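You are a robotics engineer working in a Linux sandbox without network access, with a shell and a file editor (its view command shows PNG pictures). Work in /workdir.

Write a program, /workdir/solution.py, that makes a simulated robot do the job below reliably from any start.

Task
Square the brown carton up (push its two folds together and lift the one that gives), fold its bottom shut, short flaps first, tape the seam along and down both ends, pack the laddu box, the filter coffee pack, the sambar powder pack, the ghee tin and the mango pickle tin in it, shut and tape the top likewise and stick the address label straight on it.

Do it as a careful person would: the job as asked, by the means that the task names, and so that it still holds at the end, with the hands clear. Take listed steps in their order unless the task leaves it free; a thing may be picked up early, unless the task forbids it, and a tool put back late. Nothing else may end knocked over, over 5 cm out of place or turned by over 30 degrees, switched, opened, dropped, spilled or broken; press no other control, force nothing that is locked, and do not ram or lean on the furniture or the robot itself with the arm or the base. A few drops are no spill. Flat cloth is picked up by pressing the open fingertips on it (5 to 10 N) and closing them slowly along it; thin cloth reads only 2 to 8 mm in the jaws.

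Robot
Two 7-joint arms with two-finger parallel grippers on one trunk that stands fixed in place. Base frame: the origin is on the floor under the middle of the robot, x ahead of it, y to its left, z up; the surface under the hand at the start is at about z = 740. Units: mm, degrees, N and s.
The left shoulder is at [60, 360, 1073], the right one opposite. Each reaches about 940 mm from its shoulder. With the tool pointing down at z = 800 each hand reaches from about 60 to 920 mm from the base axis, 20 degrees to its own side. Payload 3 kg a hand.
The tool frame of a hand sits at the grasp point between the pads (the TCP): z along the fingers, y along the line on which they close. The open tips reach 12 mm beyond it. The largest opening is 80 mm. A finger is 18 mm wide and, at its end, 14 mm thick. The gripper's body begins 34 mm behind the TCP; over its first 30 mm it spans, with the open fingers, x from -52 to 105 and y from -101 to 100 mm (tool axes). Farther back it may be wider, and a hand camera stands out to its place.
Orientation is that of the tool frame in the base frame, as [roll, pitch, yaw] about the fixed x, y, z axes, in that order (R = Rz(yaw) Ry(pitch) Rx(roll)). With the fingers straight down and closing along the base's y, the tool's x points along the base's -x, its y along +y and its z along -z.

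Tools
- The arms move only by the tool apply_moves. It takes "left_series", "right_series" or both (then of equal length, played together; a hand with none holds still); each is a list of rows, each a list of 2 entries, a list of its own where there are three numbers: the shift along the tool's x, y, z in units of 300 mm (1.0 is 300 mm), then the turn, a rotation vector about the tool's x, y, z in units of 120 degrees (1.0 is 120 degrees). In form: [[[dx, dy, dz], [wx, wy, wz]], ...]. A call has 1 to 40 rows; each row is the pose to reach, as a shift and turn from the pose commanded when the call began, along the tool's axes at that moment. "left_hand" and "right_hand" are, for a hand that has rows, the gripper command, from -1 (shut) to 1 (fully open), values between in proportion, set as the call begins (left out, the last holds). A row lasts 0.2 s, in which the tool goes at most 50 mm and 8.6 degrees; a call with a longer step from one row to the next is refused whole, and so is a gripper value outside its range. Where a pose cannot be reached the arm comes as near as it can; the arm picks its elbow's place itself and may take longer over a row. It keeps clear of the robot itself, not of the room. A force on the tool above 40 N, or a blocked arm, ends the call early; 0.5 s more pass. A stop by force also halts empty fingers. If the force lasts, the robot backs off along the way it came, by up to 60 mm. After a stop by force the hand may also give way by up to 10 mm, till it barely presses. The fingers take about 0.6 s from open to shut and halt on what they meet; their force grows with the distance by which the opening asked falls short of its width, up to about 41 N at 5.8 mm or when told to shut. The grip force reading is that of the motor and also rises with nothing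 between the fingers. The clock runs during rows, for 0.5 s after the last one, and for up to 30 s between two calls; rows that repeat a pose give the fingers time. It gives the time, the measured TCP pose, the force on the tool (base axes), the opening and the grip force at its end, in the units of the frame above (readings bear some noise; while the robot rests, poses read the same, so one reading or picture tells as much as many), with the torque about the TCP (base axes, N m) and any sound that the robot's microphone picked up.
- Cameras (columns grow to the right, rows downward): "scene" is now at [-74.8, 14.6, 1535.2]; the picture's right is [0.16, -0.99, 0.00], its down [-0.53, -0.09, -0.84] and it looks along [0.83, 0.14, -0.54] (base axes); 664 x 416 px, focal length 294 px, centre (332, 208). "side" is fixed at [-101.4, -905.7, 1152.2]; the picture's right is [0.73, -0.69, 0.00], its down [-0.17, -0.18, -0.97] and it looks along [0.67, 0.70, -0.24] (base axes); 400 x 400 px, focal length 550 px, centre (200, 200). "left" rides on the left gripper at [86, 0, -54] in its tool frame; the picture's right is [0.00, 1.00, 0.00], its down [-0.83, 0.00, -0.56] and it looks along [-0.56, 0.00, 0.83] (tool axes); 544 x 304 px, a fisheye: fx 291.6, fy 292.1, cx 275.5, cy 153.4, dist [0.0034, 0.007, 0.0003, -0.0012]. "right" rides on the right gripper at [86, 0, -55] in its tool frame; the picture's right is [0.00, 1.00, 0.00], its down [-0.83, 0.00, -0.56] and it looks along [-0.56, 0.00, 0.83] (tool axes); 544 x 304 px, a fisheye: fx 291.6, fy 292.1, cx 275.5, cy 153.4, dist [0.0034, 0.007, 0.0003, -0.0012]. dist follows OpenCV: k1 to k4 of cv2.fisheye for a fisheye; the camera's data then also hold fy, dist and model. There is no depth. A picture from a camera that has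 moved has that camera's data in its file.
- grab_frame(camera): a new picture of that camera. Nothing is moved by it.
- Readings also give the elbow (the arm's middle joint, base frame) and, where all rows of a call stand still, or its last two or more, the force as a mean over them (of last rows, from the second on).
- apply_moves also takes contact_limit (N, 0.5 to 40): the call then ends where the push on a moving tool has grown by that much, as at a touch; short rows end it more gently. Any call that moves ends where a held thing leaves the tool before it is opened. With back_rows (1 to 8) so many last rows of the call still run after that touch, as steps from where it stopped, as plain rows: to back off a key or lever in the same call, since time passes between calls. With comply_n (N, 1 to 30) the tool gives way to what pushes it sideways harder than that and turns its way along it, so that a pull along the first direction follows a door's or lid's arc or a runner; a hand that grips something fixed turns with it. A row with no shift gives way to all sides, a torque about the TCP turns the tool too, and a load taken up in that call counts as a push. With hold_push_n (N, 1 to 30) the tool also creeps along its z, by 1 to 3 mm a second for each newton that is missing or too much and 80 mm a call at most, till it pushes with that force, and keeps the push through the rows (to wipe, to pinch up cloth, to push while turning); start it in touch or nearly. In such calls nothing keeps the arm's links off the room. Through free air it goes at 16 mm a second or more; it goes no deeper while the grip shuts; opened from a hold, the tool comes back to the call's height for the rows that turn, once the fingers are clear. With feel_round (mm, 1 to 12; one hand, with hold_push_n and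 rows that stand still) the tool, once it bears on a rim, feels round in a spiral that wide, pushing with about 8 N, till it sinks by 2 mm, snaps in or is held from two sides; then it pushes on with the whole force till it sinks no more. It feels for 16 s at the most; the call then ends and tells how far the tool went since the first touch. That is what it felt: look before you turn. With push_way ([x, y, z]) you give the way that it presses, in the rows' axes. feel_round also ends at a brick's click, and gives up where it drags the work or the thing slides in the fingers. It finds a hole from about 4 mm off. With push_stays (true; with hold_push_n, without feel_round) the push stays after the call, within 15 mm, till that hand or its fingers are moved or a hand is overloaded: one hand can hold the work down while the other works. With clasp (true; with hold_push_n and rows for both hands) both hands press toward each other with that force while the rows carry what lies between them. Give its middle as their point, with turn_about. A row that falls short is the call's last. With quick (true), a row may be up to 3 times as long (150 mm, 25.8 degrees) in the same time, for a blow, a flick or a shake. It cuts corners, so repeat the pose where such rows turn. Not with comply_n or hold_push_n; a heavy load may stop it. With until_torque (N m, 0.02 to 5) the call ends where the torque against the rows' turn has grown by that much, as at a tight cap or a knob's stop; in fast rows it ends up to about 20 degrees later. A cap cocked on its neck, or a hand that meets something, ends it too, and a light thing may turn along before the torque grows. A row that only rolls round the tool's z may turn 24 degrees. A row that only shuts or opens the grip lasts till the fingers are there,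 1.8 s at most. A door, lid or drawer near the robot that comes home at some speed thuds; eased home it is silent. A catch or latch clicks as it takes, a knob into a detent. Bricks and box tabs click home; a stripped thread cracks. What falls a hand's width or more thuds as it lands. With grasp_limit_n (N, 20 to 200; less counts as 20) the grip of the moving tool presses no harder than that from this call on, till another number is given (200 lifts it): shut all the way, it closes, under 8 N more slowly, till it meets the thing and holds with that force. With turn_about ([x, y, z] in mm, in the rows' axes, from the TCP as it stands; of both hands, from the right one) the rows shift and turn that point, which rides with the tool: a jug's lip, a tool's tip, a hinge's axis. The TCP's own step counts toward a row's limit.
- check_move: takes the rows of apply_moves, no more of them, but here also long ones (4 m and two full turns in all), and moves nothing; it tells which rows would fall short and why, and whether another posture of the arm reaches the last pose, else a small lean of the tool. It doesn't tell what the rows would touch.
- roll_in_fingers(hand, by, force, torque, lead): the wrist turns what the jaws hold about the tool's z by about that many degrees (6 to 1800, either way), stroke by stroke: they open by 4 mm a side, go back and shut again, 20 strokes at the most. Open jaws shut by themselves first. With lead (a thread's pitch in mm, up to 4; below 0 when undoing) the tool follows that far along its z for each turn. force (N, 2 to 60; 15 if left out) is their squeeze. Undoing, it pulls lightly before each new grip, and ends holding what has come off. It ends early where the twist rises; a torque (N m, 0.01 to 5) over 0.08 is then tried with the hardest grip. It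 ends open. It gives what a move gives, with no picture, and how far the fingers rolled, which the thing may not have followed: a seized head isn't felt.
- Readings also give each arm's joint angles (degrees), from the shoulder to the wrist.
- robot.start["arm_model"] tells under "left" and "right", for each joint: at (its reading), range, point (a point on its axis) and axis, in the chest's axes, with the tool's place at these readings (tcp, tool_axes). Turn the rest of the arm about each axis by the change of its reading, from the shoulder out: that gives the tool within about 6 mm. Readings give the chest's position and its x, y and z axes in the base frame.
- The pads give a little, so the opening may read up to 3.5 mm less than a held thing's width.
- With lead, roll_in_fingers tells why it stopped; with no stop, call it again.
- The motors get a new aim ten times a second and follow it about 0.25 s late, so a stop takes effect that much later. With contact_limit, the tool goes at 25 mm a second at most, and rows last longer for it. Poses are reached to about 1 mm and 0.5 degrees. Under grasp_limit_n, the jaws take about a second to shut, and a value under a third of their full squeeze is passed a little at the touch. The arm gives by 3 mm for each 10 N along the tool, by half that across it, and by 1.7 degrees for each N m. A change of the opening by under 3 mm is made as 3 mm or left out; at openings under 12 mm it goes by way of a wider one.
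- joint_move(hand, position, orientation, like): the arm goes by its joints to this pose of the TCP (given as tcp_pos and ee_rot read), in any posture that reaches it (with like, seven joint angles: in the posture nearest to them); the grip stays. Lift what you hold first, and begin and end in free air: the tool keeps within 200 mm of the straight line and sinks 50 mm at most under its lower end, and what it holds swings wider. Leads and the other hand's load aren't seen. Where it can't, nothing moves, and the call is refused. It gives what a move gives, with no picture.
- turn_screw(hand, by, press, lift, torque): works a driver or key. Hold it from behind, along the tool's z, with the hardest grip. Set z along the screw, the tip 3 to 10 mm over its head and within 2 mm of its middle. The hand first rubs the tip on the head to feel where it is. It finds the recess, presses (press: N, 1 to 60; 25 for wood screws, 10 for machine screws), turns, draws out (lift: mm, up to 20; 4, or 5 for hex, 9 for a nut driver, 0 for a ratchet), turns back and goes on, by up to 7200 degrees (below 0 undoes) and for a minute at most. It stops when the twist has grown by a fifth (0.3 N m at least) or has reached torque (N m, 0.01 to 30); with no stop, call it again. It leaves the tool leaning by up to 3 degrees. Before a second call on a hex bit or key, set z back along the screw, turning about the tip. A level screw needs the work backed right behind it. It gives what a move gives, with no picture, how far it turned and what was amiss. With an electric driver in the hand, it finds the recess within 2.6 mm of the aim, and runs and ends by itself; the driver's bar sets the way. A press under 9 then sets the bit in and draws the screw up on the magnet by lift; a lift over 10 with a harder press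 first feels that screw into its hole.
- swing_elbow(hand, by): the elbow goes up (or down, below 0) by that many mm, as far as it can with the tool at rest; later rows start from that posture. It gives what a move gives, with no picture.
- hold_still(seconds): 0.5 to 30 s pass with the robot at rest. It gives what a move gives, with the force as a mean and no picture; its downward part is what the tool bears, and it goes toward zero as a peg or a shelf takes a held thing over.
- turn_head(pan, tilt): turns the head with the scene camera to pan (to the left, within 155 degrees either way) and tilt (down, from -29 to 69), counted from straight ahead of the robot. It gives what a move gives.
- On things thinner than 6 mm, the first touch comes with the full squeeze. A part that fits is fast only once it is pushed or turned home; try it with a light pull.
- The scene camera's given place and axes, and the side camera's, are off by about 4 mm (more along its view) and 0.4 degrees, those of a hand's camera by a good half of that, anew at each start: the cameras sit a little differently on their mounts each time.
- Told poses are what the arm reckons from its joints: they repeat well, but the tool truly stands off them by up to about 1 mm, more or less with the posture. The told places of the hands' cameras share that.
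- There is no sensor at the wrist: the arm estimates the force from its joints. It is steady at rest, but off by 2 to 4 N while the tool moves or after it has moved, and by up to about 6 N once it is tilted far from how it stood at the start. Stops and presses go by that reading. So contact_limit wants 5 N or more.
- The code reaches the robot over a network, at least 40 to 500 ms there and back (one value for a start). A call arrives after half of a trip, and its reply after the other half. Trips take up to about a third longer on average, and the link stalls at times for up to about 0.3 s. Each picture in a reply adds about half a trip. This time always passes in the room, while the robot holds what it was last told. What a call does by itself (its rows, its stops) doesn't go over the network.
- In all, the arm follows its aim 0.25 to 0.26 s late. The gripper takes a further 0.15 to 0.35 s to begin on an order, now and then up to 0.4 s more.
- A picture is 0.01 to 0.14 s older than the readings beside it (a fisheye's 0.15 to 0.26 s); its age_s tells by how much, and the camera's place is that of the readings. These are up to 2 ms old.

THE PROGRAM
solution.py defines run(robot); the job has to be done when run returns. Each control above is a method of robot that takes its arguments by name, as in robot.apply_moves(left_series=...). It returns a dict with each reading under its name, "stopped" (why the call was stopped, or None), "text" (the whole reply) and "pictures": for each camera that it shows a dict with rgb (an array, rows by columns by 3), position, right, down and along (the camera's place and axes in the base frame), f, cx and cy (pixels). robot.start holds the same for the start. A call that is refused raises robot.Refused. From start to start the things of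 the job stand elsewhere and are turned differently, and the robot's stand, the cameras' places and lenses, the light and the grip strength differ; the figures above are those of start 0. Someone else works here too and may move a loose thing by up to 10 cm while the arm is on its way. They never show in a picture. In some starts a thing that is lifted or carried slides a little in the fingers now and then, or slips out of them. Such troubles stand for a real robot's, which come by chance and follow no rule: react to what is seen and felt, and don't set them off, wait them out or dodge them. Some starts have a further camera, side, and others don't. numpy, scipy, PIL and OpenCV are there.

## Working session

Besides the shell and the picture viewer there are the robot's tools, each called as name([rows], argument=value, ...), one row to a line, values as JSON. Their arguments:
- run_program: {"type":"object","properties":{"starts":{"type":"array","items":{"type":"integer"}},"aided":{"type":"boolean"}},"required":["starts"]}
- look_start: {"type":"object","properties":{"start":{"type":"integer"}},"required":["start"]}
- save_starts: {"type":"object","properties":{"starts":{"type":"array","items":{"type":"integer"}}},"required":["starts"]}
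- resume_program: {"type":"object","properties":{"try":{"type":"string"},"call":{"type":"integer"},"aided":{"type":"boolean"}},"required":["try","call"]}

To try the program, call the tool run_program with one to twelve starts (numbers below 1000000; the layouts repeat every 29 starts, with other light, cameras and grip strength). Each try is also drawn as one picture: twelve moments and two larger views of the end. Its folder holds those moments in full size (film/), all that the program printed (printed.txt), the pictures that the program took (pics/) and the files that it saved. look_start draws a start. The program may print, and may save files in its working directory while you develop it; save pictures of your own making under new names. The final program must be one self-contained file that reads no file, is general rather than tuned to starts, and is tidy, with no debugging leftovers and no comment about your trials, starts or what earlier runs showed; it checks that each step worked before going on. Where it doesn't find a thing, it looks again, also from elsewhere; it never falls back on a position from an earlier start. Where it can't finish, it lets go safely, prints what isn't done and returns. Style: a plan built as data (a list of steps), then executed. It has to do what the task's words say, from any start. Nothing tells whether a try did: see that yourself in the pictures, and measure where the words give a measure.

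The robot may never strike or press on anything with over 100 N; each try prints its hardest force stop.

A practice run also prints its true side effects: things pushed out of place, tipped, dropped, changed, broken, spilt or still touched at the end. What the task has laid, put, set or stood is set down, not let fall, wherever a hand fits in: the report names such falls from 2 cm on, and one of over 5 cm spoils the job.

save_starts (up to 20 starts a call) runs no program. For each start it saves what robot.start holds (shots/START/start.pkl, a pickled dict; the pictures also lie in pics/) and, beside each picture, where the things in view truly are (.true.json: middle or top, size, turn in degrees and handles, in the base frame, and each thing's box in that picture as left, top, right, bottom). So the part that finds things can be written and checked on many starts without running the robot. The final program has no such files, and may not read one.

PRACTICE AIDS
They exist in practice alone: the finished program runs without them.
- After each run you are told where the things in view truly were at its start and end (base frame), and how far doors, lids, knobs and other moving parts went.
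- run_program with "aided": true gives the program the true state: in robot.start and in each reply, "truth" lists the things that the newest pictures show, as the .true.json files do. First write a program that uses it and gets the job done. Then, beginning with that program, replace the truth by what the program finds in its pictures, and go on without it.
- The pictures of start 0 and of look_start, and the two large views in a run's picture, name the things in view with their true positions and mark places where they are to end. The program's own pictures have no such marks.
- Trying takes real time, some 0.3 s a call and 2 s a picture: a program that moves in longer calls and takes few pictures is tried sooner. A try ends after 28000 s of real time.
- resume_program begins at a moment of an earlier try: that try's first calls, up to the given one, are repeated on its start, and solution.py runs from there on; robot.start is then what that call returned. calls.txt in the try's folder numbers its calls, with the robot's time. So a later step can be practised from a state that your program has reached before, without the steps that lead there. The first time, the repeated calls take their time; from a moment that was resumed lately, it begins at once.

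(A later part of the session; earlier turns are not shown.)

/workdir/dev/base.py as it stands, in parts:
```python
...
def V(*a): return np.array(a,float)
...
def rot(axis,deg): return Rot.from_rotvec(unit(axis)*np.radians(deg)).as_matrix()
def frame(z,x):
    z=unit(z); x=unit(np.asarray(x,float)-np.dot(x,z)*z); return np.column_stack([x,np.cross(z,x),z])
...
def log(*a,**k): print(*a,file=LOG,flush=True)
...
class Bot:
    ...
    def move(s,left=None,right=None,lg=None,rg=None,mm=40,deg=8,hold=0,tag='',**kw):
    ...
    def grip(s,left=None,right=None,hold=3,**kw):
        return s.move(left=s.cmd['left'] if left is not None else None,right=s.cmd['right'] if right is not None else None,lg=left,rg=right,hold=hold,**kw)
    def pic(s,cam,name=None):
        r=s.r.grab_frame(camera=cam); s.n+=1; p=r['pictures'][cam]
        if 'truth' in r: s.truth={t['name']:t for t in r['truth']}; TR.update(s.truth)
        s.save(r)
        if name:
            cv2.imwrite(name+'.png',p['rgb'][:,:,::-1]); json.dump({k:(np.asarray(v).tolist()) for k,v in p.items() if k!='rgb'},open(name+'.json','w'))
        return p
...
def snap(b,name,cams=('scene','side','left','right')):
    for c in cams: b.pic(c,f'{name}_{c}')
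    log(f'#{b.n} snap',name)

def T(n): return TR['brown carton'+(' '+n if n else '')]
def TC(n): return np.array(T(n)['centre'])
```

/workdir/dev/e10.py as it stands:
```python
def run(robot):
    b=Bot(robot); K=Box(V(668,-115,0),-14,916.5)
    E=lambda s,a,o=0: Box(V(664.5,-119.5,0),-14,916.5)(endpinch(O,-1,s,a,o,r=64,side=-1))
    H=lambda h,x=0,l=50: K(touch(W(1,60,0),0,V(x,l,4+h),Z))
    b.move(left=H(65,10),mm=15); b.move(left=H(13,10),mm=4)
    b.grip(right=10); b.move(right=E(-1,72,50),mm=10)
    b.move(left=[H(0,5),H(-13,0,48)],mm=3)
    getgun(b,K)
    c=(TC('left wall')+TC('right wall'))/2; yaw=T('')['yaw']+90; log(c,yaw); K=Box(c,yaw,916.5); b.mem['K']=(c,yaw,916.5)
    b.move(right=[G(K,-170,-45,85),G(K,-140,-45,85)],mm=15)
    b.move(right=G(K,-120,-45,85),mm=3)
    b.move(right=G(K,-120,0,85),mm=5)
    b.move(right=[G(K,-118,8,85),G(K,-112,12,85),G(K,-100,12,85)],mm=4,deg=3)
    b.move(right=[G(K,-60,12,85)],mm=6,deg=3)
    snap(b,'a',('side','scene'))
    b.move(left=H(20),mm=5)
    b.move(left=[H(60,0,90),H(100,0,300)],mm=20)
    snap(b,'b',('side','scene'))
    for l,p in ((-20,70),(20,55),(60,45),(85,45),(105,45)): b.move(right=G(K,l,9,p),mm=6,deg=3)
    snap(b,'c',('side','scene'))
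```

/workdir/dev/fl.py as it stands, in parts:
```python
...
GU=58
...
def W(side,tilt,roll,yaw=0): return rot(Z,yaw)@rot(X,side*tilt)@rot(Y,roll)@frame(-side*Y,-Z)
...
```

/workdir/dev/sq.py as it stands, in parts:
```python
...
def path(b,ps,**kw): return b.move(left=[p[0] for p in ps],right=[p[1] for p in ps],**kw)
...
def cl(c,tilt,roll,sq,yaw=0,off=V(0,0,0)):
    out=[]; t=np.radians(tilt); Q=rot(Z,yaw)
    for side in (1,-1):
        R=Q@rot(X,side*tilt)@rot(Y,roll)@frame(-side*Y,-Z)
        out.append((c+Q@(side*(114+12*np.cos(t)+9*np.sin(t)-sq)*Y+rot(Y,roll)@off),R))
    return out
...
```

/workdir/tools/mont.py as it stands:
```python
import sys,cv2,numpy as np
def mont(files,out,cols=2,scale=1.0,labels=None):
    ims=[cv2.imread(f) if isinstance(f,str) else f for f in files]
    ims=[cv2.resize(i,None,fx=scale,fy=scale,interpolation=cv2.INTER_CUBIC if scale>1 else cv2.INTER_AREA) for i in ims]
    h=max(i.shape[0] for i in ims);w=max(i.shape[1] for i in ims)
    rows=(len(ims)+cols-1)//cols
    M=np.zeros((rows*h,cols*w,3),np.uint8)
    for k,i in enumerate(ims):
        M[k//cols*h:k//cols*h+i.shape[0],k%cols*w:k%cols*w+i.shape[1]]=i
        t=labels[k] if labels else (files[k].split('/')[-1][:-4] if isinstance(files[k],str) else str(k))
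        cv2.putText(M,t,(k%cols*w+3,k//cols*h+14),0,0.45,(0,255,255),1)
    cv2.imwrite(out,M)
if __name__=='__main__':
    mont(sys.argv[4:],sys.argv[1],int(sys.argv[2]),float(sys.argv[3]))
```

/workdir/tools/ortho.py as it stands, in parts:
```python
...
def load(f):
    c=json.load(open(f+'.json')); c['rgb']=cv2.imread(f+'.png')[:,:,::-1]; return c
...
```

```bash
cd /workdir; cat mk.sh lg.sh show.sh; cat tools/hand.py tools/k.py; cat /tmp/p.py; ls runs | tail -5; ls runs/033_start19 runs/033_start19/* | head -60
```

```text
#!/bin/bash
cd /workdir; cat dev/base.py $(for f in "$@"; do echo dev/$f.py; done) > solution.py; python3 -m py_compile solution.py
#!/bin/bash
cd /workdir; R=$(ls -d runs/* | tail -1); cat ${RUN:-$R}/log.txt
#!/bin/bash
# show.sh name... : montage of the newest run's snapshots
cd /workdir; R=$(ls -d runs/* | tail -1); R=${RUN:-$R}; F=""; for n in "$@"; do F="$F $(ls $R/${n}_*.png $R/${n}.png 2>/dev/null)"; done
python3 tools/mont.py v/a.png ${COLS:-2} ${SC:-1} $F
exec(open('/workdir/tools/k.py').read())
def boxpts(lo,hi,step=5,R=np.eye(3),o=V(0,0,0)):
    g=[np.linspace(a,b,max(2,int((b-a)/step)+2)) for a,b in zip(lo,hi)]
    P=np.array(np.meshgrid(*g)).reshape(3,-1).T
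    e=sum((np.isclose(P[:,i],lo[i])|np.isclose(P[:,i],hi[i])).astype(int) for i in range(3))
    return P[e>=1]@R.T+o
def handpts(w,side=1):
    parts={}
    b=boxpts((-1,-102,-100),(1,100,-34),5); b=np.vstack([b*V(20,1,1)*np.c_[1+(-34-b[:,2])/66*.55,np.ones((len(b),2))]]); parts['body']=b
    parts['cable']=boxpts((-8,-100,-122),(8,-40,-100))*V(1,side,1)
    parts['box']=boxpts((-52,-19,-75),(-28,19,-34))
    parts['cam']=boxpts((-13.5,-13.5,-13.5),(13.5,13.5,13.5),4,CAM_R,V(86,0,-54))
    parts['stalk']=np.array([V(86,0,-54)*(1-t)+V(25,0,-85)*t for t in np.linspace(0,1,12)])
    a=np.radians(np.arange(0,360,10)); parts['wrist']=np.vstack([np.c_[46*np.cos(a),46*np.sin(a),np.full(len(a),z)] for z in range(-103,-260,-8)])
    parts['lump']=boxpts((-28,40,-150),(28,88,-105))*V(1,side,1)
    f=np.vstack([boxpts((-9,w/2,-9),(9,w/2+14,12),4),boxpts((-11,w/2+8,-34),(11,w/2+26,-9),4)]); parts['finger']=np.vstack([f,f*V(1,-1,1)])
    return parts
def sdf(P,o,R,h):
    q=np.abs((P-o)@R)-h; return np.linalg.norm(np.maximum(q,0),axis=1)+np.minimum(q.max(1),0)
def carton(near,far,sh=0):
    I=np.eye(3); B={'floor':(V(0,0,-5),I,V(80,115,5))}
    for s,a,n in ((-1,near,'near'),(1,far,'far')):
        B[n+' wall']=(V(s*77,0,47.5),I,V(2,112,47.5)); Q=rot(Y,s*a+1e-9); B[n+' flap']=(V(s*77,0,95)+Q@V(0,0,37.5),Q,V(2,110,37.5))
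    for s,n in ((-1,'right'),(1,'left')):
        B[n+' wall']=(V(0,s*112,45.5),I,V(77,2,45.5)); Q=rot(X,-s*sh+1e-9); B[n+' flap']=(V(0,s*112,91)+Q@V(0,0,37.5),Q,V(73,2,37.5))
    return B
def clear(P,w,B,n=3):
    out=[]
    for k,pts in handpts(w).items():
        W_=pts@P[1].T+P[0]
        for m,bx in B.items(): out.append((round(float(sdf(W_,*bx).min()),1),k,m))
    return sorted(out)[:n]
exec(open('/workdir/tools/ortho.py').read())
import pickle
st=pickle.load(open('/workdir/shots/19/start.pkl','rb'))
ARM={h:Arm(st,h) for h in('left','right')}
def follow(h,poses,q=None,show=True):
    a=ARM[h]; q=a.at if q is None else q; cur=a.fk(q)[:2]; worst=0
    for P in poses:
        k=int(max(np.linalg.norm(P[0]-cur[0])/40,ang(P[1],cur[1])/10))+1; w=0
        for j in range(k):
            q,e=a.ik(lerp(cur,P,(j+1)/k),q,14); w=max(w,e)
        q,e=a.ik(P,q,30)
        cur=P; worst=max(worst,e)
        if show: print(h,ii(P[0]),'z',np.round(P[1][:,2],2).tolist(),'q',ii(q),f'e={e:.0f} way={w:.0f}')
    return q,worst
def allsol(h,P,n=30):
    a=ARM[h]; rng=np.random.default_rng(0); out=[]
    for i in range(n):
        q,e=a.ik(P,rng.uniform(a.lim[:,0]*.6,a.lim[:,1]*.8),60)
        if e<2 and not any(np.abs(q-o).max()<15 for o in out): out.append(q)
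    return [ii(q) for q in out]
exec(open('/workdir/tools/hand.py').read())
FAR=frame(-Z,X)
def place(x,l,z,size,lean,rho,depth=4,lift=0):
    Q=rot(X,-rho+1e-9)  # wrist leans to +y
    low=V(x,l+size[1]/2,z+lift)
    return low+Q@V(0,-size[1]/2,size[2]-depth),Q@rot(Y,-lean+1e-9)@FAR
I=np.eye(3)
for fl in (34,):
    B=carton(fl,fl)
    def best(name,size,z,xs,ls,leans,rhos,lifts=(0,6,12)):
        res=[]
        for lift in lifts:
          r=[]
          for x in xs:
            for l in ls:
                for lean in leans:
                    for rho in rhos:
                        P=place(x,l,z,size,lean,rho,4,lift); c=min(clear(P,size[1]+10,B,1)[0],clear((P[0]+50*Z,P[1]),size[1]+10,B,1)[0],clear((P[0]+25*Z,P[1]),size[1]+10,B,1)[0]); r.append((c,x,l,lean,rho))
          print(name,lift,sorted(r)[::-1][:2])
    best('laddu',(110,55,35),0,(0,6,12),(-48,-54),(10,15,20),(24,30))
    B['laddu']=(V(6,-54,17.5),I,V(55,27.5,17.5))
    best('coffee',(90,50,36),0,(0,6,12),(2,),(10,15,20,25),(0,))
    B['coffee']=(V(8,2,18),I,V(45,25,18))
    best('sambar',(85,50,30),35,(0,6,12),(-48,-54),(5,10,15,20),(20,25,30),(0,))
    B['sambar']=(V(6,-52,50),I,V(42,25,15))
    best('tinN',(54,54,40),36,(-15,-20),(4,),(0,5,10),(0,),(0,6))
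    best('tinF',(54,54,40),36,(38,),(4,),(20,25,30),(0,),(0,6))
031_start19
032_start19
033_start19
034_start19
035_start19
runs/033_start19/a_scene.json
runs/033_start19/a_scene.png
runs/033_start19/a_side.json
runs/033_start19/a_side.png
runs/033_start19/c_left.json
runs/033_start19/c_left.png
runs/033_start19/c_scene.json
runs/033_start19/c_scene.png
runs/033_start19/c_side.json
runs/033_start19/c_side.png
runs/033_start19/calls.txt
runs/033_start19/film.png
runs/033_start19/log.txt
runs/033_start19/printed.txt
runs/033_start19/solution.py
runs/033_start19/states.pkl

runs/033_start19:
a_scene.json
a_scene.png
a_side.json
a_side.png
c_left.json
c_left.png
c_scene.json
c_scene.png
c_side.json
c_side.png
calls.txt
film
film.png
log.txt
pics
printed.txt
solution.py
states.pkl

runs/033_start19/film:
00_161s.png
01_161s.png
02_161s.png
03_172s.png
04_180s.png
05_180s.png
06_190s.png
07_190s.png
08_203s.png
09_206s.png
10_206s.png
11_207s.png

runs/033_start19/pics:
097_scene.json
097_scene.png
105_side.json
105_side.png
106_scene.json
106_scene.png
122_side.json
122_side.png
```

View /workdir/start0/pics/000_scene.png

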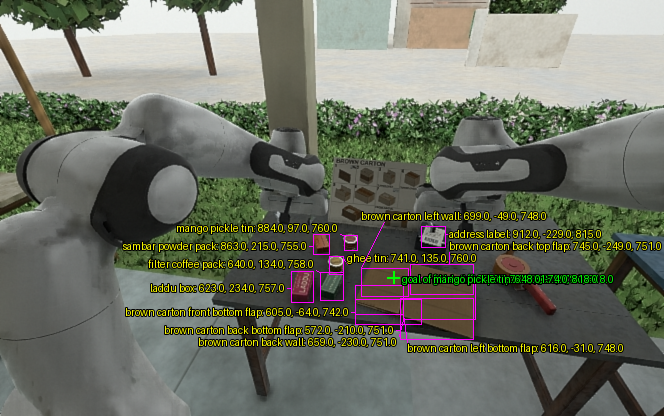

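```bash
cd /workdir; ls shots/19 shots/19/pics; python3 -c "
import json,glob
for f in sorted(glob.glob('shots/19/pics/*scene*.true.json')):
    print(json.dumps(json.load(open(f)))[:6000])
"
```

```text
shots/19:
pics
start.pkl

shots/19/pics:
000_left.json
000_left.png
000_left.true.json
000_right.json
000_right.png
000_right.true.json
000_scene.json
000_scene.png
000_scene.true.json
000_side.json
000_side.png
000_side.true.json
{"time_s": 0.0, "things": [{"name": "brown carton", "centre": [715.0, -65.0, 742.0], "size": [220.0, 101.0, 4.0], "yaw": -90.0, "tilt": 0, "foot_top_z": [740.0, 743.0]}, {"name": "laddu box", "centre": [630.0, 240.0, 757.0], "size": [110.0, 55.0, 35.0], "yaw": 2.0, "tilt": 0, "foot_top_z": [740.0, 775.0], "box": [264, 219, 285, 248]}, {"name": "brown carton inside", "top": [670.0, -65.0, 818.0], "size": [208.0, 138.0], "yaw": -90.0}, {"name": "filter coffee pack", "centre": [630.0, 130.0, 758.0], "size": [90.0, 50.0, 36.0], "yaw": 2.0, "tilt": 0, "foot_top_z": [740.0, 776.0], "box": [298, 221, 315, 247]}, {"name": "sambar powder pack", "centre": [775.0, 240.0, 755.0], "size": [85.0, 50.0, 30.0], "yaw": 2.0, "tilt": 0, "foot_top_z": [740.0, 770.0], "box": [274, 196, 290, 216]}, {"name": "ghee tin", "centre": [755.0, 135.0, 760.0], "size": [54.0, 54.0, 40.0], "yaw": -90.0, "tilt": 0, "foot_top_z": [740.0, 780.0], "box": [301, 201, 316, 218]}, {"name": "mango pickle tin", "centre": [850.0, 135.0, 760.0], "size": [54.0, 54.0, 40.0], "yaw": -90.0, "tilt": 0, "foot_top_z": [740.0, 780.0], "box": [304, 186, 318, 202]}, {"name": "address label", "centre": [920.0, -310.0, 815.0], "size": [76.0, 114.0, 0.0], "yaw": -90.0, "tilt": 0, "foot_top_z": [814.0, 816.0], "box": [411, 167, 435, 185]}, {"name": "brown carton back bottom flap", "centre": [626.0, -215.0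, 751.0], "handles": [[596.0, -251.0, 751.0]], "moves": "turns", "axis": [0.0, -1.0, 0.0], "pivot": [664.0, -215.0, 751.0], "now": 0.0, "shut_open": [90.0, 0.0], "box": [374, 231, 440, 250]}, {"name": "brown carton right bottom flap", "centre": [630.0, -250.0, 744.0], "handles": [[600.0, -226.0, 744.0]], "moves": "turns", "axis": [0.0, 1.0, -0.03], "pivot": [668.0, -250.0, 744.0], "now": -0.0, "shut_open": [90.0, 0.0]}, {"name": "brown carton back wall", "centre": [715.0, -215.0, 751.0], "moves": "turns", "axis": [-1.0, 0.0, 0.0], "pivot": [715.0, -325.0, 749.0], "now": 178.0, "shut_open": [90.0, 0.0], "box": [372, 211, 436, 234]}, {"name": "brown carton right wall", "centre": [715.0, -251.0, 744.0], "moves": "turns", "axis": [-1.0, 0.0, 0.0], "pivot": [715.0, -175.0, 743.0], "now": 2.0, "shut_open": [90.0, 0.0]}, {"name": "brown carton back top flap", "centre": [804.0, -215.0, 751.0], "handles": [[834.0, -215.0, 751.0]], "moves": "turns", "axis": [0.0, 1.0, 0.0], "pivot": [766.0, -215.0, 751.0], "now": 0.0, "shut_open": [90.0, 0.0], "box": [372, 199, 429, 213]}, {"name": "brown carton front bottom flap", "centre": [626.0, -65.0, 742.0], "handles": [[596.0, -30.0, 742.0]], "moves": "turns", "axis": [0.0, 1.0, 0.0], "pivot": [664.0, -65.0, 742.0], "now": 0.0, "shut_open": [90.0, 0.0], "box": [331, 232, 394, 250]}, {"name": "brown carton left bottom flap", "centre": [630.0, -30.0, 748.0], "handles": [[600.0, -54.0, 749.0]], "moves": "turns", "axis": [0.0, -1.0, 0.03], "pivot": [668.0, -30.0, 748.0], "now": 0.0, "shut_open": [90.0, 0.0], "box": [331, 229, 374, 247]}, {"name": "red tape gun", "centre": [744.0, -496.0, 769.0], "size": [307.0, 125.0, 58.0], "yaw": 10.0, "tilt": 0, "foot_top_z": [740.0, 798.0], "handles": [[655.0, -530.0, 769.0]], "box": [456, 184, 511, 250]}]}
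```

```bash
cd /workdir; tail -3 runs/033_start19/calls.txt; tail -8 runs/033_start19/log.txt; cat > dev/e13.py <<'E'
def putgun(b):
    u=rot(Z,10)@X; P=V(655,-530,769)+GU*u; R=frame(-Z,-u)@rot(Y,-10)
    b.move(right=[(V(680,-420,1080),rot(Z,-15)@rot(X,-50)@R),(P+200*Z,R),(P+25*Z,R)],deg=6)
    b.move(right=(P-3*Z,R),mm=4,contact_limit=8); b.grip(right=50); b.move(right=(P+200*Z,R))
def run(robot):
    b=Bot(robot); b.showq=True
    b.move(left=(V(650,250,1050),W(1,45,45)))
    putgun(b); b.pic('side'); b.pic('scene')
    c=(TC('left wall')+TC('right wall'))/2; yaw=T('')['yaw']+90; log(c,yaw); c[2]=856
    path(b,[cl(c+200*Z,40,10,-70,yaw),cl(c+80*Z,10,0,-40,yaw),cl(c,10,0,-25,yaw)],lg=40,rg=40,mm=25)
    snap(b,'a',('side','scene'))
    path(b,[cl(c,10,0,5,yaw)],mm=4)
    c2=V(c[0],c[1],930)
    path(b,[cl(c2,10,0,5,yaw)],mm=15)
    path(b,[cl(c2,10,r,5,yaw) for r in (45,90,135,180)],mm=15)
    snap(b,'b',('side','scene'))
    c3=V(c[0],c[1],804)
    path(b,[cl(c2,30,180,5,yaw),cl(c3+10*Z,30,180,5,yaw)],mm=15)
    path(b,[cl(c3,30,180,5,yaw)],mm=2)
    path(b,[cl(c3,30,180,-20,yaw)],mm=5)
    snap(b,'c',('side','scene'))
    path(b,[cl(c3+40*Z,30,180,-70,yaw),cl(c3+250*Z,50,135,-80,yaw)])
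    snap(b,'d',('side','scene'))
E
./mk.sh sq fl f2 e13
```

```text
94 206.1 s grab_frame
95 206.3 s grab_frame
96 206.5 s grab_frame
#86  R[702,44,1040] F[-2,1,-6] q[24,32,21,99,-111,64,-58] | C[591, -96, 866] y-103 t90 bbf=90 fbf=90 lbf=90 lw=89 rbf=90 
#87  R[706,64,1040] F[-3,0,-6] q[26,34,21,94,-111,65,-60] | C[591, -96, 866] y-103 t90 bbf=90 fbf=90 lbf=90 lw=89 rbf=90 
#88  R[710,84,1040] F[-2,-1,-7] q[27,37,21,90,-110,66,-62] | C[591, -96, 866] y-103 t90 bbf=90 fbf=90 lbf=90 lw=89 rbf=90 
    ['heard: snap']
#89  R[711,84,1245] F[-2,1,-6] q[26,26,23,82,-97,62,-82] | C[591, -96, 866] y-103 t90 bbf=90 fbf=90 lbf=90 lw=89 rbf=90 
#90  R[617,-326,1246] F[-2,-2,-6] q[0,-21,2,132,-124,19,-56] | C[591, -96, 866] y-103 t90 bbf=90 fbf=90 lbf=90 rbf=90 rw=89 
#91  L[718,114,910] q[-30,59,52,88,20,57,-109] | C[591, -96, 866] y-103 t90 bbf=90 fbf=90 ftf=2 lbf=90 lw=89 
#94 snap c
```

resume_program(try="runs/033_start19", call=96, aided=true)

```text
start 19: the program ran to its end; ended at 249 s after 23 calls; force stops 1, the hardest at 40 N; side effects: none; picture: runs/036_start19/film.png
truly, at the start (base frame, mm): brown carton middle [715.0, -65.0, 742.0], turned -90.0 degrees; laddu box middle [630.0, 240.0, 757.0], turned 2.0 degrees; brown carton inside top [670.0, -65.0, 818.0], turned -90.0 degrees; filter coffee pack middle [630.0, 130.0, 758.0], turned 2.0 degrees; sambar powder pack middle [775.0, 240.0, 755.0], turned 2.0 degrees; ghee tin middle [755.0, 135.0, 760.0], turned -90.0 degrees; mango pickle tin middle [850.0, 135.0, 760.0], turned -90.0 degrees; address label middle [920.0, -310.0, 815.0], turned -90.0 degrees; brown carton back bottom flap middle [626.0, -215.0, 751.0], turned to 0.0 degrees (shut 90.0, open 0.0); brown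 carton right bottom flap middle [630.0, -250.0, 744.0], turned to -0.0 degrees (shut 90.0, open 0.0); brown carton back wall middle [715.0, -215.0, 751.0], turned to 178.0 degrees (shut 90.0, open 0.0); brown carton right wall middle [715.0, -251.0, 744.0], turned to 2.0 degrees (shut 90.0, open 0.0); brown carton back top flap middle [804.0, -215.0, 751.0], turned to 0.0 degrees (shut 90.0, open 0.0); brown carton front bottom flap middle [626.0, -65.0, 742.0], turned to 0.0 degrees (shut 90.0, open 0.0); brown carton left bottom flap middle [630.0, -30.0, 748.0], turned to 0.0 degrees (shut 90.0, open 0.0); red tape gun middle [744.0, -496.0, 769.0], turned 10.0 degrees
truly, at the end (base frame, mm): brown carton middle [747.0, -134.0, 792.0], turned -104.0 degrees; laddu box middle [630.0, 240.0, 757.0], turned 2.0 degrees; brown carton inside top [672.0, -115.0, 748.0], turned -104.0 degrees; filter coffee pack middle [630.0, 132.0, 758.0], turned 2.0 degrees; sambar powder pack middle [775.0, 240.0, 755.0], turned 2.0 degrees; ghee tin middle [757.0, 136.0, 760.0], turned -90.0 degrees; mango pickle tin middle [850.0, 135.0, 760.0], turned -90.0 degrees; address label middle [920.0, -310.0, 815.0], turned -90.0 degrees; brown carton right top flap middle [644.0, -224.0, 877.0], turned to 1.2 degrees (shut 90.0, open 0.0); brown carton left top flap middle [699.0, -9.0, 877.0], turned to 1.2 degrees (shut 90.0, open 0.0); brown carton right wall middle [644.0, -225.0, 792.0], turned to 88.7 degrees (shut 90.0, open 0.0); brown carton back top flap middle [597.0, -99.0, 881.0], turned to 1.0 degrees (shut 90.0, open 0.0); brown carton left wall middle [699.0, -8.0, 792.0], turned to 88.7 degrees (shut 90.0, open 0.0); brown carton front top flap middle [746.0, -134.0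, 881.0], turned to 1.1 degrees (shut 90.0, open 0.0); brown carton right bottom flap middle [653.0, -188.0, 746.0], turned to 89.9 degrees (shut 90.0, open 0.0); brown carton left bottom flap middle [691.0, -45.0, 746.0], turned to 89.9 degrees (shut 90.0, open 0.0)
truly, parts that move: brown carton back bottom flap turns from 90 (shut) to 0 (open) degrees: 0 at the start, 0 to 90.2 on the way, 90.2 at the end; brown carton right bottom flap turns from 90 (shut) to 0 (open) degrees: -0 at the start, -0 to 90 on the way, 89.9 at the end; brown carton back wall turns from 90 (shut) to 0 (open) degrees: 178 at the start, 91.3 to 178 on the way, 91.3 at the end; brown carton right wall turns from 90 (shut) to 0 (open) degrees: 2 at the start, 2 to 88.7 on the way, 88.7 at the end; brown carton back top flap turns from 90 (shut) to 0 (open) degrees: 0 at the start, 0 to 1.1 on the way, 1 at the end; brown carton front bottom flap turns from 90 (shut) to 0 (open) degrees: 0 at the start, 0 to 90.3 on the way, 90.2 at the end; brown carton left bottom flap turns from 90 (shut) to 0 (open) degrees: 0 at the start, 0 to 90 on the way, 89.9 at the end; brown carton left wall turns from 90 (shut) to 0 (open) degrees: 88.7 at the start, 88.7 to 88.7 on the way, 88.7 at the end
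```

```bash
cd /workdir; ./lg.sh | cut -c1-260; ./show.sh a b c d
```

```text
NO STATE
#1  L[650,251,1050] q[-49,17,52,113,37,60,-63] | C[591, -96, 866] y-103 t90 bbf=90 fbf=90 lbf=90 lw=89 rbf=90 
#2  R[710,-520,794] e[-2,0,0]/1 F[0,0,-4] q[-26,42,12,105,-9,25,-20] | C[591, -96, 866] y-103 t90 lbf=90 lw=89 rbf=90 
#3  R[711,-521,769] e[-2,-1,3]/0 q[-26,45,12,104,-9,23,-20] | C[591, -96, 866] y-103 t90 lbf=90 lw=89 rbf=90 stopped in row 7 (right hand): the force on the tool changed by as much as 
#4  R[711,-521,769] w50.1 q[-26,45,12,104,-9,23,-20] | C[591, -96, 866] y-103 t90 lbf=90 lw=89 rbf=90 
#5  R[713,-520,970] q[-29,24,16,105,-3,43,-22] | C[591, -96, 866] y-103 t90 lbf=90 lw=89 rbf=90 
[ 665.5 -115.   866. ] -13.0
#8  L[700,33,857] w40.0 q[-27,77,57,83,28,56,-120] R[632,-263,856] F[-4,3,-1] w40.0 q[-45,45,39,118,71,58,-150] | C[591, -96, 866] y-103 t90 bbf=90 fbf=90 lbf=90 lw=89 rbf=90 
#10 snap a
#11  L[696,9,857] e[3,5,1]/0 F[-1,8,-1] q[-25,77,58,83,29,54,-119] R[640,-239,856] e[2,-5,0]/1 F[-6,-7,0] q[-43,46,41,118,73,55,-150] | C[592, -96, 866] y-103 t90 bbf=90 fbf=90 lbf=90 lw=89 rbf=90 
#12  L[696,10,931] e[3,5,1]/0 F[0,8,-1] q[-28,70,61,87,30,53,-115] R[640,-239,929] e[2,-4,-1]/1 F[-4,-7,-3] q[-47,36,45,121,76,58,-145] | C[593, -96, 940] y-103 t90 bbf=90 fbf=90 lbf=90 lw=89 rbf=90 
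#13  L[697,10,931] e[4,6,1]/1 F[0,6,2] q[-13,56,38,85,58,64,54] R[639,-238,930] e[1,-4,0]/0 F[-8,-4,-3] q[-40,32,37,121,79,63,35] | C[746, -130, 918] y-103 t92 bbf=90 fbf=90 lbf=90 lw=89 rbf=90 
#15 snap b
#16  L[696,10,837] e[3,4,23]/1 q[-4,57,29,84,48,54,57] R[640,-242,836] e[2,-6,22]/1 F[-4,1,-1] q[-30,37,31,119,70,45,38] | C[747, -134, 792] y-104 t90 btf=1 ftf=1 lbf=90 ltf=1 lw=89 rtf=1 stopped in row 11 (right hand): the force on the tool passed its limit a
#17  L[695,10,804] e[2,4,0]/0 F[2,8,0] q[-3,60,29,82,47,52,56] R[637,-241,804] e[-1,-5,0]/0 F[-4,-8,0] q[-29,41,31,118,71,42,34] | C[747, -134, 792] y-104 t90 bbf=90 fbf=90 lbf=90 ltf=1 lw=89 rtf=1 
#18  L[699,29,804] q[-5,60,28,83,47,54,55] R[632,-260,804] F[-3,2,-2] q[-31,40,30,118,70,44,34] | C[747, -134, 792] y-104 t90 bbf=90 fbf=90 lbf=90 ltf=1 lw=89 rtf=1 
#20 snap c
#21  L[712,88,1054] q[-8,32,28,86,28,66,36] R[618,-318,1054] q[-34,2,28,123,46,59,26] | C[747, -134, 792] y-104 t90 btf=1 ftf=1 lbf=90 ltf=1 lw=89 rtf=1 
#23 snap d
```

```bash
cd /workdir; grep -n "#16" -A2 runs/036_start19/log.txt | cut -c150-500; cat runs/036_start19/printed.txt | tail -5; COLS=4 SC=0.8 ./show.sh a b c d
```

```text
 t90 btf=1 ftf=1 lbf=90 ltf=1 lw=89 rtf=1 stopped in row 11 (right hand): the force on the tool passed its limit at 4
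2] y-104 t90 bbf=90 fbf=90 lbf=90 ltf=1 lw=89 rtf=1 
 ltf=1 lw=89 rtf=1 
```

View /workdir/v/a.png

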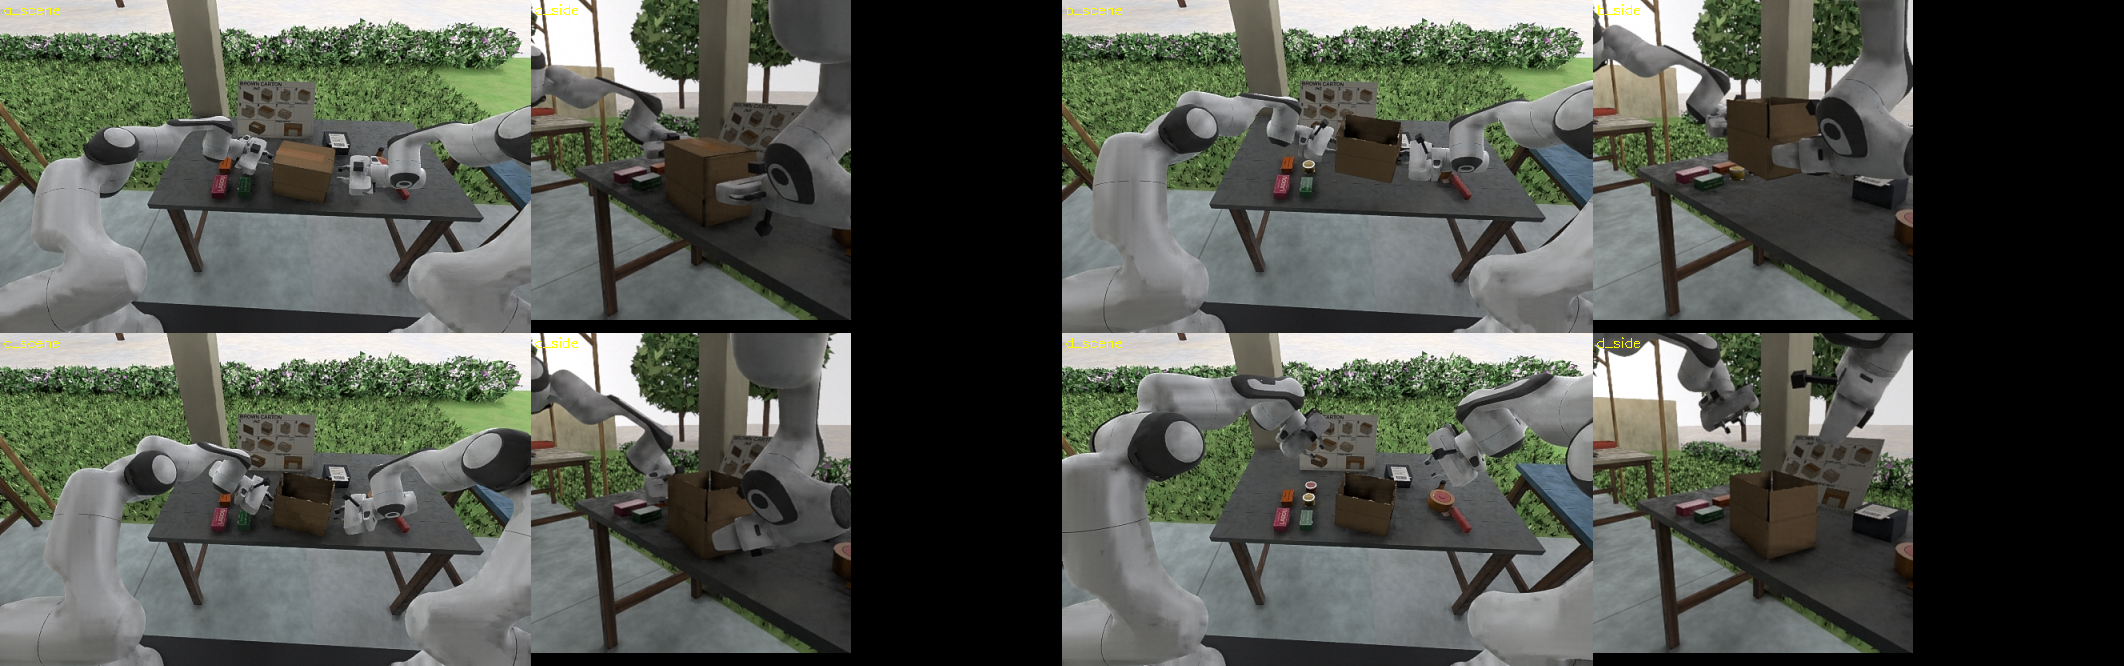

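```bash
cd /workdir; sed -n 100,113p runs/036_start19/calls.txt | tr '\n' ';'; cat > dev/e14.py <<'E'
def run(robot):
    b=Bot(robot)
    c=V(665.5,-115,0); yaw=-13
    path(b,[cl(c+930*Z,10,180,5,yaw)]); b.pic('side'); log(TC(''))
    for t in (20,30): path(b,[cl(c+930*Z,t,180,5,yaw)]); b.pic('side'); log(TC(''))
    for z in (860,835,825,820,815,812,809,806): path(b,[cl(c+z*Z,30,180,5,yaw)],mm=10 if z>830 else 3)
E
./mk.sh sq fl f2 e14
```

```text
100 221.2 s apply_moves;101 222.9 s apply_moves;102 223.0 s grab_frame;103 223.2 s grab_frame;104 227.7 s apply_moves;105 227.8 s grab_frame;106 227.9 s grab_frame;107 230.3 s apply_moves;108 231.9 s apply_moves;109 237.4 s apply_moves;110 237.5 s grab_frame;111 237.7 s grab_frame;112 240.6 s apply_moves;113 244.6 s apply_moves;
```

resume_program(try="runs/036_start19", call=109, aided=true)

```text
start 19: the program ran to its end; ended at 250 s after 14 calls; force stops 0; side effects: parcel right is still touched; parcel left is still touched; picture: runs/037_start19/film.png
truly, at the start (base frame, mm): brown carton middle [715.0, -65.0, 742.0], turned -90.0 degrees; laddu box middle [630.0, 240.0, 757.0], turned 2.0 degrees; brown carton inside top [670.0, -65.0, 818.0], turned -90.0 degrees; filter coffee pack middle [630.0, 130.0, 758.0], turned 2.0 degrees; sambar powder pack middle [775.0, 240.0, 755.0], turned 2.0 degrees; ghee tin middle [755.0, 135.0, 760.0], turned -90.0 degrees; mango pickle tin middle [850.0, 135.0, 760.0], turned -90.0 degrees; address label middle [920.0, -310.0, 815.0], turned -90.0 degrees; brown carton back bottom flap middle [626.0, -215.0, 751.0], turned to 0.0 degrees (shut 90.0, open 0.0); brown carton right bottom flap middle [630.0, -250.0, 744.0], turned to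 -0.0 degrees (shut 90.0, open 0.0); brown carton back wall middle [715.0, -215.0, 751.0], turned to 178.0 degrees (shut 90.0, open 0.0); brown carton right wall middle [715.0, -251.0, 744.0], turned to 2.0 degrees (shut 90.0, open 0.0); brown carton back top flap middle [804.0, -215.0, 751.0], turned to 0.0 degrees (shut 90.0, open 0.0); brown carton front bottom flap middle [626.0, -65.0, 742.0], turned to 0.0 degrees (shut 90.0, open 0.0); brown carton left bottom flap middle [630.0, -30.0, 748.0], turned to 0.0 degrees (shut 90.0, open 0.0); red tape gun middle [744.0, -496.0, 769.0], turned 10.0 degrees
truly, at the end (base frame, mm): brown carton middle [748.0, -133.0, 792.0], turned -104.0 degrees; laddu box middle [630.0, 240.0, 757.0], turned 2.0 degrees; filter coffee pack middle [630.0, 132.0, 758.0], turned 2.0 degrees; sambar powder pack middle [775.0, 240.0, 755.0], turned 2.0 degrees; ghee tin middle [757.0, 136.0, 760.0], turned -90.0 degrees; mango pickle tin middle [850.0, 135.0, 760.0], turned -90.0 degrees; address label middle [920.0, -310.0, 815.0], turned -90.0 degrees; brown carton right wall middle [646.0, -224.0, 792.0], turned to 88.6 degrees (shut 90.0, open 0.0); brown carton left wall middle [701.0, -7.0, 792.0], turned to 88.6 degrees (shut 90.0, open 0.0); brown carton left top flap middle [701.0, -8.0, 877.0], turned to 1.4 degrees (shut 90.0, open 0.0); brown carton right top flap middle [646.0, -223.0, 877.0], turned to 1.3 degrees (shut 90.0, open 0.0); brown carton back bottom flap middle [636.0, -108.0, 742.0], turned to 90.2 degrees (shut 90.0, open 0.0); brown carton back wall middle [599.0, -98.0, 792.0], turned to 91.4 degrees (shut 90.0, open 0.0); brown carton front bottom flap middle [711.0, -124.0, 742.0], turned to 90.2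 degrees (shut 90.0, open 0.0); brown carton back top flap middle [599.0, -99.0, 881.0], turned to 0.8 degrees (shut 90.0, open 0.0); brown carton front top flap middle [748.0, -133.0, 881.0], turned to 1.0 degrees (shut 90.0, open 0.0)
truly, parts that move: brown carton back bottom flap turns from 90 (shut) to 0 (open) degrees: 0 at the start, 0 to 90.2 on the way, 90.2 at the end; brown carton right bottom flap turns from 90 (shut) to 0 (open) degrees: -0 at the start, -0 to 90 on the way, 89.9 at the end; brown carton back wall turns from 90 (shut) to 0 (open) degrees: 178 at the start, 91.3 to 178 on the way, 91.4 at the end; brown carton right wall turns from 90 (shut) to 0 (open) degrees: 2 at the start, 2 to 88.7 on the way, 88.6 at the end; brown carton back top flap turns from 90 (shut) to 0 (open) degrees: 0 at the start, 0 to 0.8 on the way, 0.8 at the end; brown carton front bottom flap turns from 90 (shut) to 0 (open) degrees: 0 at the start, 0 to 90.3 on the way, 90.2 at the end; brown carton left bottom flap turns from 90 (shut) to 0 (open) degrees: 0 at the start, 0 to 90 on the way, 89.9 at the end; brown carton left wall turns from 90 (shut) to 0 (open) degrees: 88.7 at the start, 88.6 to 88.7 on the way, 88.6 at the end
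```

```bash
cd /workdir; ./lg.sh | cut -c1-160
```

```text
resumed /workdir/runs/036_start19/states.pkl 13
#14  L[697,10,931] e[4,6,1]/1 F[1,5,2] R[640,-238,930] e[2,-4,0]/0 F[-8,-4,-3] | C[746, -130, 918] y-103 t92 bbf=90 fbf=90 lbf=90 lw=89 rbf=90 
[ 746. -130.  918.]
#16  L[694,5,931] R[639,-234,931] e[2,1,1]/0 F[-4,3,-2] | C[744, -133, 793] y-102 t89 ftf=1 lbf=90 ltf=1 lw=89 rbf=90 rtf=1 
    ['heard: thud']
[ 746. -133.  792.]
#18  L[695,7,931] e[2,1,1]/1 R[639,-235,930] F[-4,2,-2] | C[746, -133, 792] y-101 t90 ftf=1 lbf=90 ltf=1 lw=89 rbf=90 rtf=1 
[ 746. -133.  792.]
#20  L[695,8,860] e[2,2,0]/1 R[638,-237,860] F[-4,-1,0] | C[748, -132, 792] y-104 t90 ftf=1 lbf=90 ltf=8 lw=89 rbf=90 rtf=8 
#21  L[697,11,838] e[3,5,3]/0 F[-1,10,5] R[638,-239,838] e[1,-3,3]/0 F[-7,-5,6] | C[748, -132, 792] y-104 t90 ftf=1 lbf=90 ltf=1 lw=89 rbf=90 rtf=1 
#22  L[697,11,826] e[3,5,1]/0 F[0,7,1] R[638,-239,825] e[0,-4,0]/0 F[-5,-4,-2] | C[748, -133, 792] y-104 t90 bbf=90 lbf=90 ltf=1 lw=89 rbf=90 rtf=1 
#23  L[696,10,821] e[3,5,1]/0 F[1,7,1] R[638,-240,819] e[0,-4,-1]/0 F[-4,-6,0] | C[748, -133, 792] y-104 t90 bbf=90 fbf=90 lbf=90 ltf=1 lw=89 rbf=90 rtf=1 
#24  L[696,11,815] e[3,5,0]/0 F[2,7,-1] R[638,-240,814] e[0,-4,-1]/0 F[-6,-8,-1] | C[748, -133, 792] y-104 t90 bbf=90 fbf=90 lbf=90 ltf=1 lw=89 rbf=90 rtf=1 
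#25  L[696,10,812] e[3,5,0]/0 F[1,8,1] R[638,-240,812] e[1,-4,0]/0 F[-6,-7,0] | C[748, -133, 792] y-104 t90 bbf=90 fbf=90 lbf=90 ltf=1 lw=89 rbf=90 rtf=1 
#26  L[696,11,810] e[2,5,1]/0 F[-1,8,0] R[638,-240,808] e[1,-4,-1]/0 F[-6,-7,0] | C[748, -133, 792] y-104 t90 bbf=90 fbf=90 lbf=90 ltf=1 lw=89 rbf=90 rtf=1 
#27  L[696,10,807] e[3,5,1]/0 F[2,9,1] R[638,-240,805] e[0,-4,-1]/0 F[-6,-7,-1] | C[748, -133, 792] y-104 t90 bbf=90 fbf=90 lbf=90 ltf=1 lw=89 rbf=90 rtf=1 
```

```bash
cd /workdir; cat > dev/e14.py <<'E'
def run(robot):
    b=Bot(robot)
    c=V(665.5,-115,0); yaw=-13
    path(b,[cl(c+930*Z,10,180,10,yaw)],mm=2)
    path(b,[cl(c+840*Z,10,180,10,yaw)],mm=10)
    for t in (15,20,25): path(b,[cl(c+840*Z,t,180,10,yaw)],deg=2); b.pic('side'); log(TC(''))
    for z in (815,809,803): path(b,[cl(c+z*Z,25,180,10,yaw)],mm=4)
    path(b,[cl(c+803*Z,25,180,-20,yaw)],mm=5)
    path(b,[cl(c+840*Z,25,180,-70,yaw),cl(c+1050*Z,50,135,-80,yaw)]); b.pic('side'); b.pic('scene')
E
./mk.sh sq fl f2 e14
```

```text
(no output)
```

resume_program(try="runs/036_start19", call=109, aided=true)

```text
start 19: the program ran to its end; ended at 256 s after 15 calls; force stops 1, the hardest at 44 N; side effects: none; picture: runs/038_start19/film.png
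truly, at the start (base frame, mm): brown carton middle [715.0, -65.0, 742.0], turned -90.0 degrees; laddu box middle [630.0, 240.0, 757.0], turned 2.0 degrees; brown carton inside top [670.0, -65.0, 818.0], turned -90.0 degrees; filter coffee pack middle [630.0, 130.0, 758.0], turned 2.0 degrees; sambar powder pack middle [775.0, 240.0, 755.0], turned 2.0 degrees; ghee tin middle [755.0, 135.0, 760.0], turned -90.0 degrees; mango pickle tin middle [850.0, 135.0, 760.0], turned -90.0 degrees; address label middle [920.0, -310.0, 815.0], turned -90.0 degrees; brown carton back bottom flap middle [626.0, -215.0, 751.0], turned to 0.0 degrees (shut 90.0, open 0.0); brown carton right bottom flap middle [630.0, -250.0, 744.0], turned to -0.0 degrees (shut 90.0, open 0.0); brown carton back wall middle [715.0, -215.0, 751.0], turned to 178.0 degrees (shut 90.0, open 0.0); brown carton right wall middle [715.0, -251.0, 744.0], turned to 2.0 degrees (shut 90.0, open 0.0); brown carton back top flap middle [804.0, -215.0, 751.0], turned to 0.0 degrees (shut 90.0, open 0.0); brown carton front bottom flap middle [626.0, -65.0, 742.0], turned to 0.0 degrees (shut 90.0, open 0.0); brown carton left bottom flap middle [630.0, -30.0, 748.0], turned to 0.0 degrees (shut 90.0, open 0.0); red tape gun middle [744.0, -496.0, 769.0], turned 10.0 degrees
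truly, at the end (base frame, mm): brown carton middle [741.0, -132.0, 792.0], turned -104.0 degrees; laddu box middle [630.0, 240.0, 757.0], turned 2.0 degrees; brown carton inside top [666.0, -113.0, 748.0], turned -104.0 degrees; filter coffee pack middle [630.0, 132.0, 758.0], turned 2.0 degrees; sambar powder pack middle [775.0, 240.0, 755.0], turned 2.0 degrees; ghee tin middle [757.0, 136.0, 760.0], turned -90.0 degrees; mango pickle tin middle [850.0, 135.0, 760.0], turned -90.0 degrees; address label middle [920.0, -310.0, 815.0], turned -90.0 degrees; brown carton left top flap middle [693.0, -8.0, 877.0], turned to 1.5 degrees (shut 90.0, open 0.0); brown carton right top flap middle [639.0, -222.0, 877.0], turned to 1.5 degrees (shut 90.0, open 0.0); brown carton left wall middle [693.0, -7.0, 792.0], turned to 88.7 degrees (shut 90.0, open 0.0); brown carton right wall middle [638.0, -223.0, 792.0], turned to 88.7 degrees (shut 90.0, open 0.0); brown carton back top flap middle [592.0, -98.0, 881.0], turned to 1.1 degrees (shut 90.0, open 0.0); brown carton front top flap middle [740.0, -132.0, 881.0], turned to 1.1 degrees (shut 90.0, open 0.0); brown carton left bottom flap middle [685.0, -44.0, 746.0], turned to 89.9 degrees (shut 90.0, open 0.0); brown carton right bottom flap middle [647.0, -186.0, 746.0], turned to 89.9 degrees (shut 90.0, open 0.0)
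truly, parts that move: brown carton back bottom flap turns from 90 (shut) to 0 (open) degrees: 0 at the start, 0 to 90.2 on the way, 90.2 at the end; brown carton right bottom flap turns from 90 (shut) to 0 (open) degrees: -0 at the start, -0 to 90 on the way, 89.9 at the end; brown carton back wall turns from 90 (shut) to 0 (open) degrees: 178 at the start, 91.3 to 178 on the way, 91.3 at the end; brown carton right wall turns from 90 (shut) to 0 (open) degrees: 2 at the start, 2 to 88.7 on the way, 88.7 at the end; brown carton back top flap turns from 90 (shut) to 0 (open) degrees: 0 at the start, 0 to 1.1 on the way, 1.1 at the end; brown carton front bottom flap turns from 90 (shut) to 0 (open) degrees: 0 at the start, 0 to 90.3 on the way, 90.2 at the end; brown carton left bottom flap turns from 90 (shut) to 0 (open) degrees: 0 at the start, 0 to 89.9 on the way, 89.9 at the end; brown carton left wall turns from 90 (shut) to 0 (open) degrees: 88.7 at the start, 88.7 to 88.7 on the way, 88.7 at the end
```

```bash
cd /workdir; ./lg.sh | cut -c1-130; tail -2 runs/038*/calls.txt
```

```text
resumed /workdir/runs/036_start19/states.pkl 13
#14  L[699,10,930] e[7,11,0]/1 F[5,14,0] R[640,-237,929] e[1,-8,-1]/0 F[-10,-12,-2] | C[747, -130, 917] y-103 t92 bbf=90 btf=1 fbf
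#15  L[698,10,841] e[6,11,1]/1 F[3,16,0] R[640,-238,840] e[0,-8,0]/0 F[-11,-12,-3] | C[747, -130, 828] y-103 t92 bbf=90 btf=1 fbf=
#16  L[699,10,841] e[7,10,1]/1 F[5,14,0] R[640,-238,839] e[1,-8,-1]/0 F[-9,-12,-3] | C[747, -130, 826] y-103 t92 bbf=90 btf=1 fbf=
[ 746. -130.  826.]
#18  L[698,10,842] e[6,9,2]/1 F[4,14,2] R[640,-239,840] e[1,-8,0]/1 F[-6,-11,0] | C[742, -131, 792] y-104 t90 btf=1 fbf=90 ftf=1 l
[ 742. -131.  792.]
#20  L[698,10,842] e[6,10,2]/1 F[2,15,2] R[640,-239,840] e[1,-8,0]/1 F[-7,-14,0] | C[742, -131, 792] y-104 t90 btf=1 fbf=90 ftf=1 
[ 742. -131.  792.]
#22  L[700,10,837] e[8,10,22]/1 R[642,-240,835] e[3,-9,20]/1 F[-3,3,0] | C[742, -131, 792] y-104 t90 btf=1 fbf=90 ftf=1 ltf=2 lw=8
#23  L[696,10,807] e[4,10,-2]/1 F[2,17,1] R[638,-240,808] e[0,-9,-1]/1 F[-7,-13,0] | C[741, -132, 792] y-104 t90 bbf=90 fbf=90 ftf
#24  L[696,10,802] e[4,9,-1]/1 F[3,15,-1] R[638,-240,802] e[-1,-9,-1]/1 F[-6,-14,-1] | C[741, -132, 792] y-104 t90 bbf=90 fbf=90 f
#25  L[698,30,802] R[632,-259,803] F[-4,4,-1] | C[741, -132, 792] y-104 t90 bbf=90 fbf=90 ftf=1 ltf=2 lw=89 rbf=90 rtf=2 
#26  L[712,87,1048] e[0,-2,-2]/0 R[618,-316,1050] e[0,2,0]/0 | C[741, -132, 792] y-104 t90 btf=1 ftf=1 ltf=2 lw=89 rbf=90 rtf=2 
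123 255.5 s grab_frame
124 255.7 s grab_frame
```

```bash
cd /workdir; python3 -c "
import cv2,numpy as np
a=cv2.imread('runs/036_start19/c_scene.png')[140:270,270:480]; b=cv2.imread('runs/036_start19/b_scene.png')[110:240,270:480]
cv2.imwrite('v/a.png',cv2.resize(np.hstack([b,a]),None,fx=4,fy=4,interpolation=cv2.INTER_CUBIC))"; grep "#22" runs/038*/log.txt | cut -c150-; grep -i "stopped" runs/038*/printed.txt | head
```

```text
ped in row 7 (right hand): the force on the tool passed its limit at 44
```

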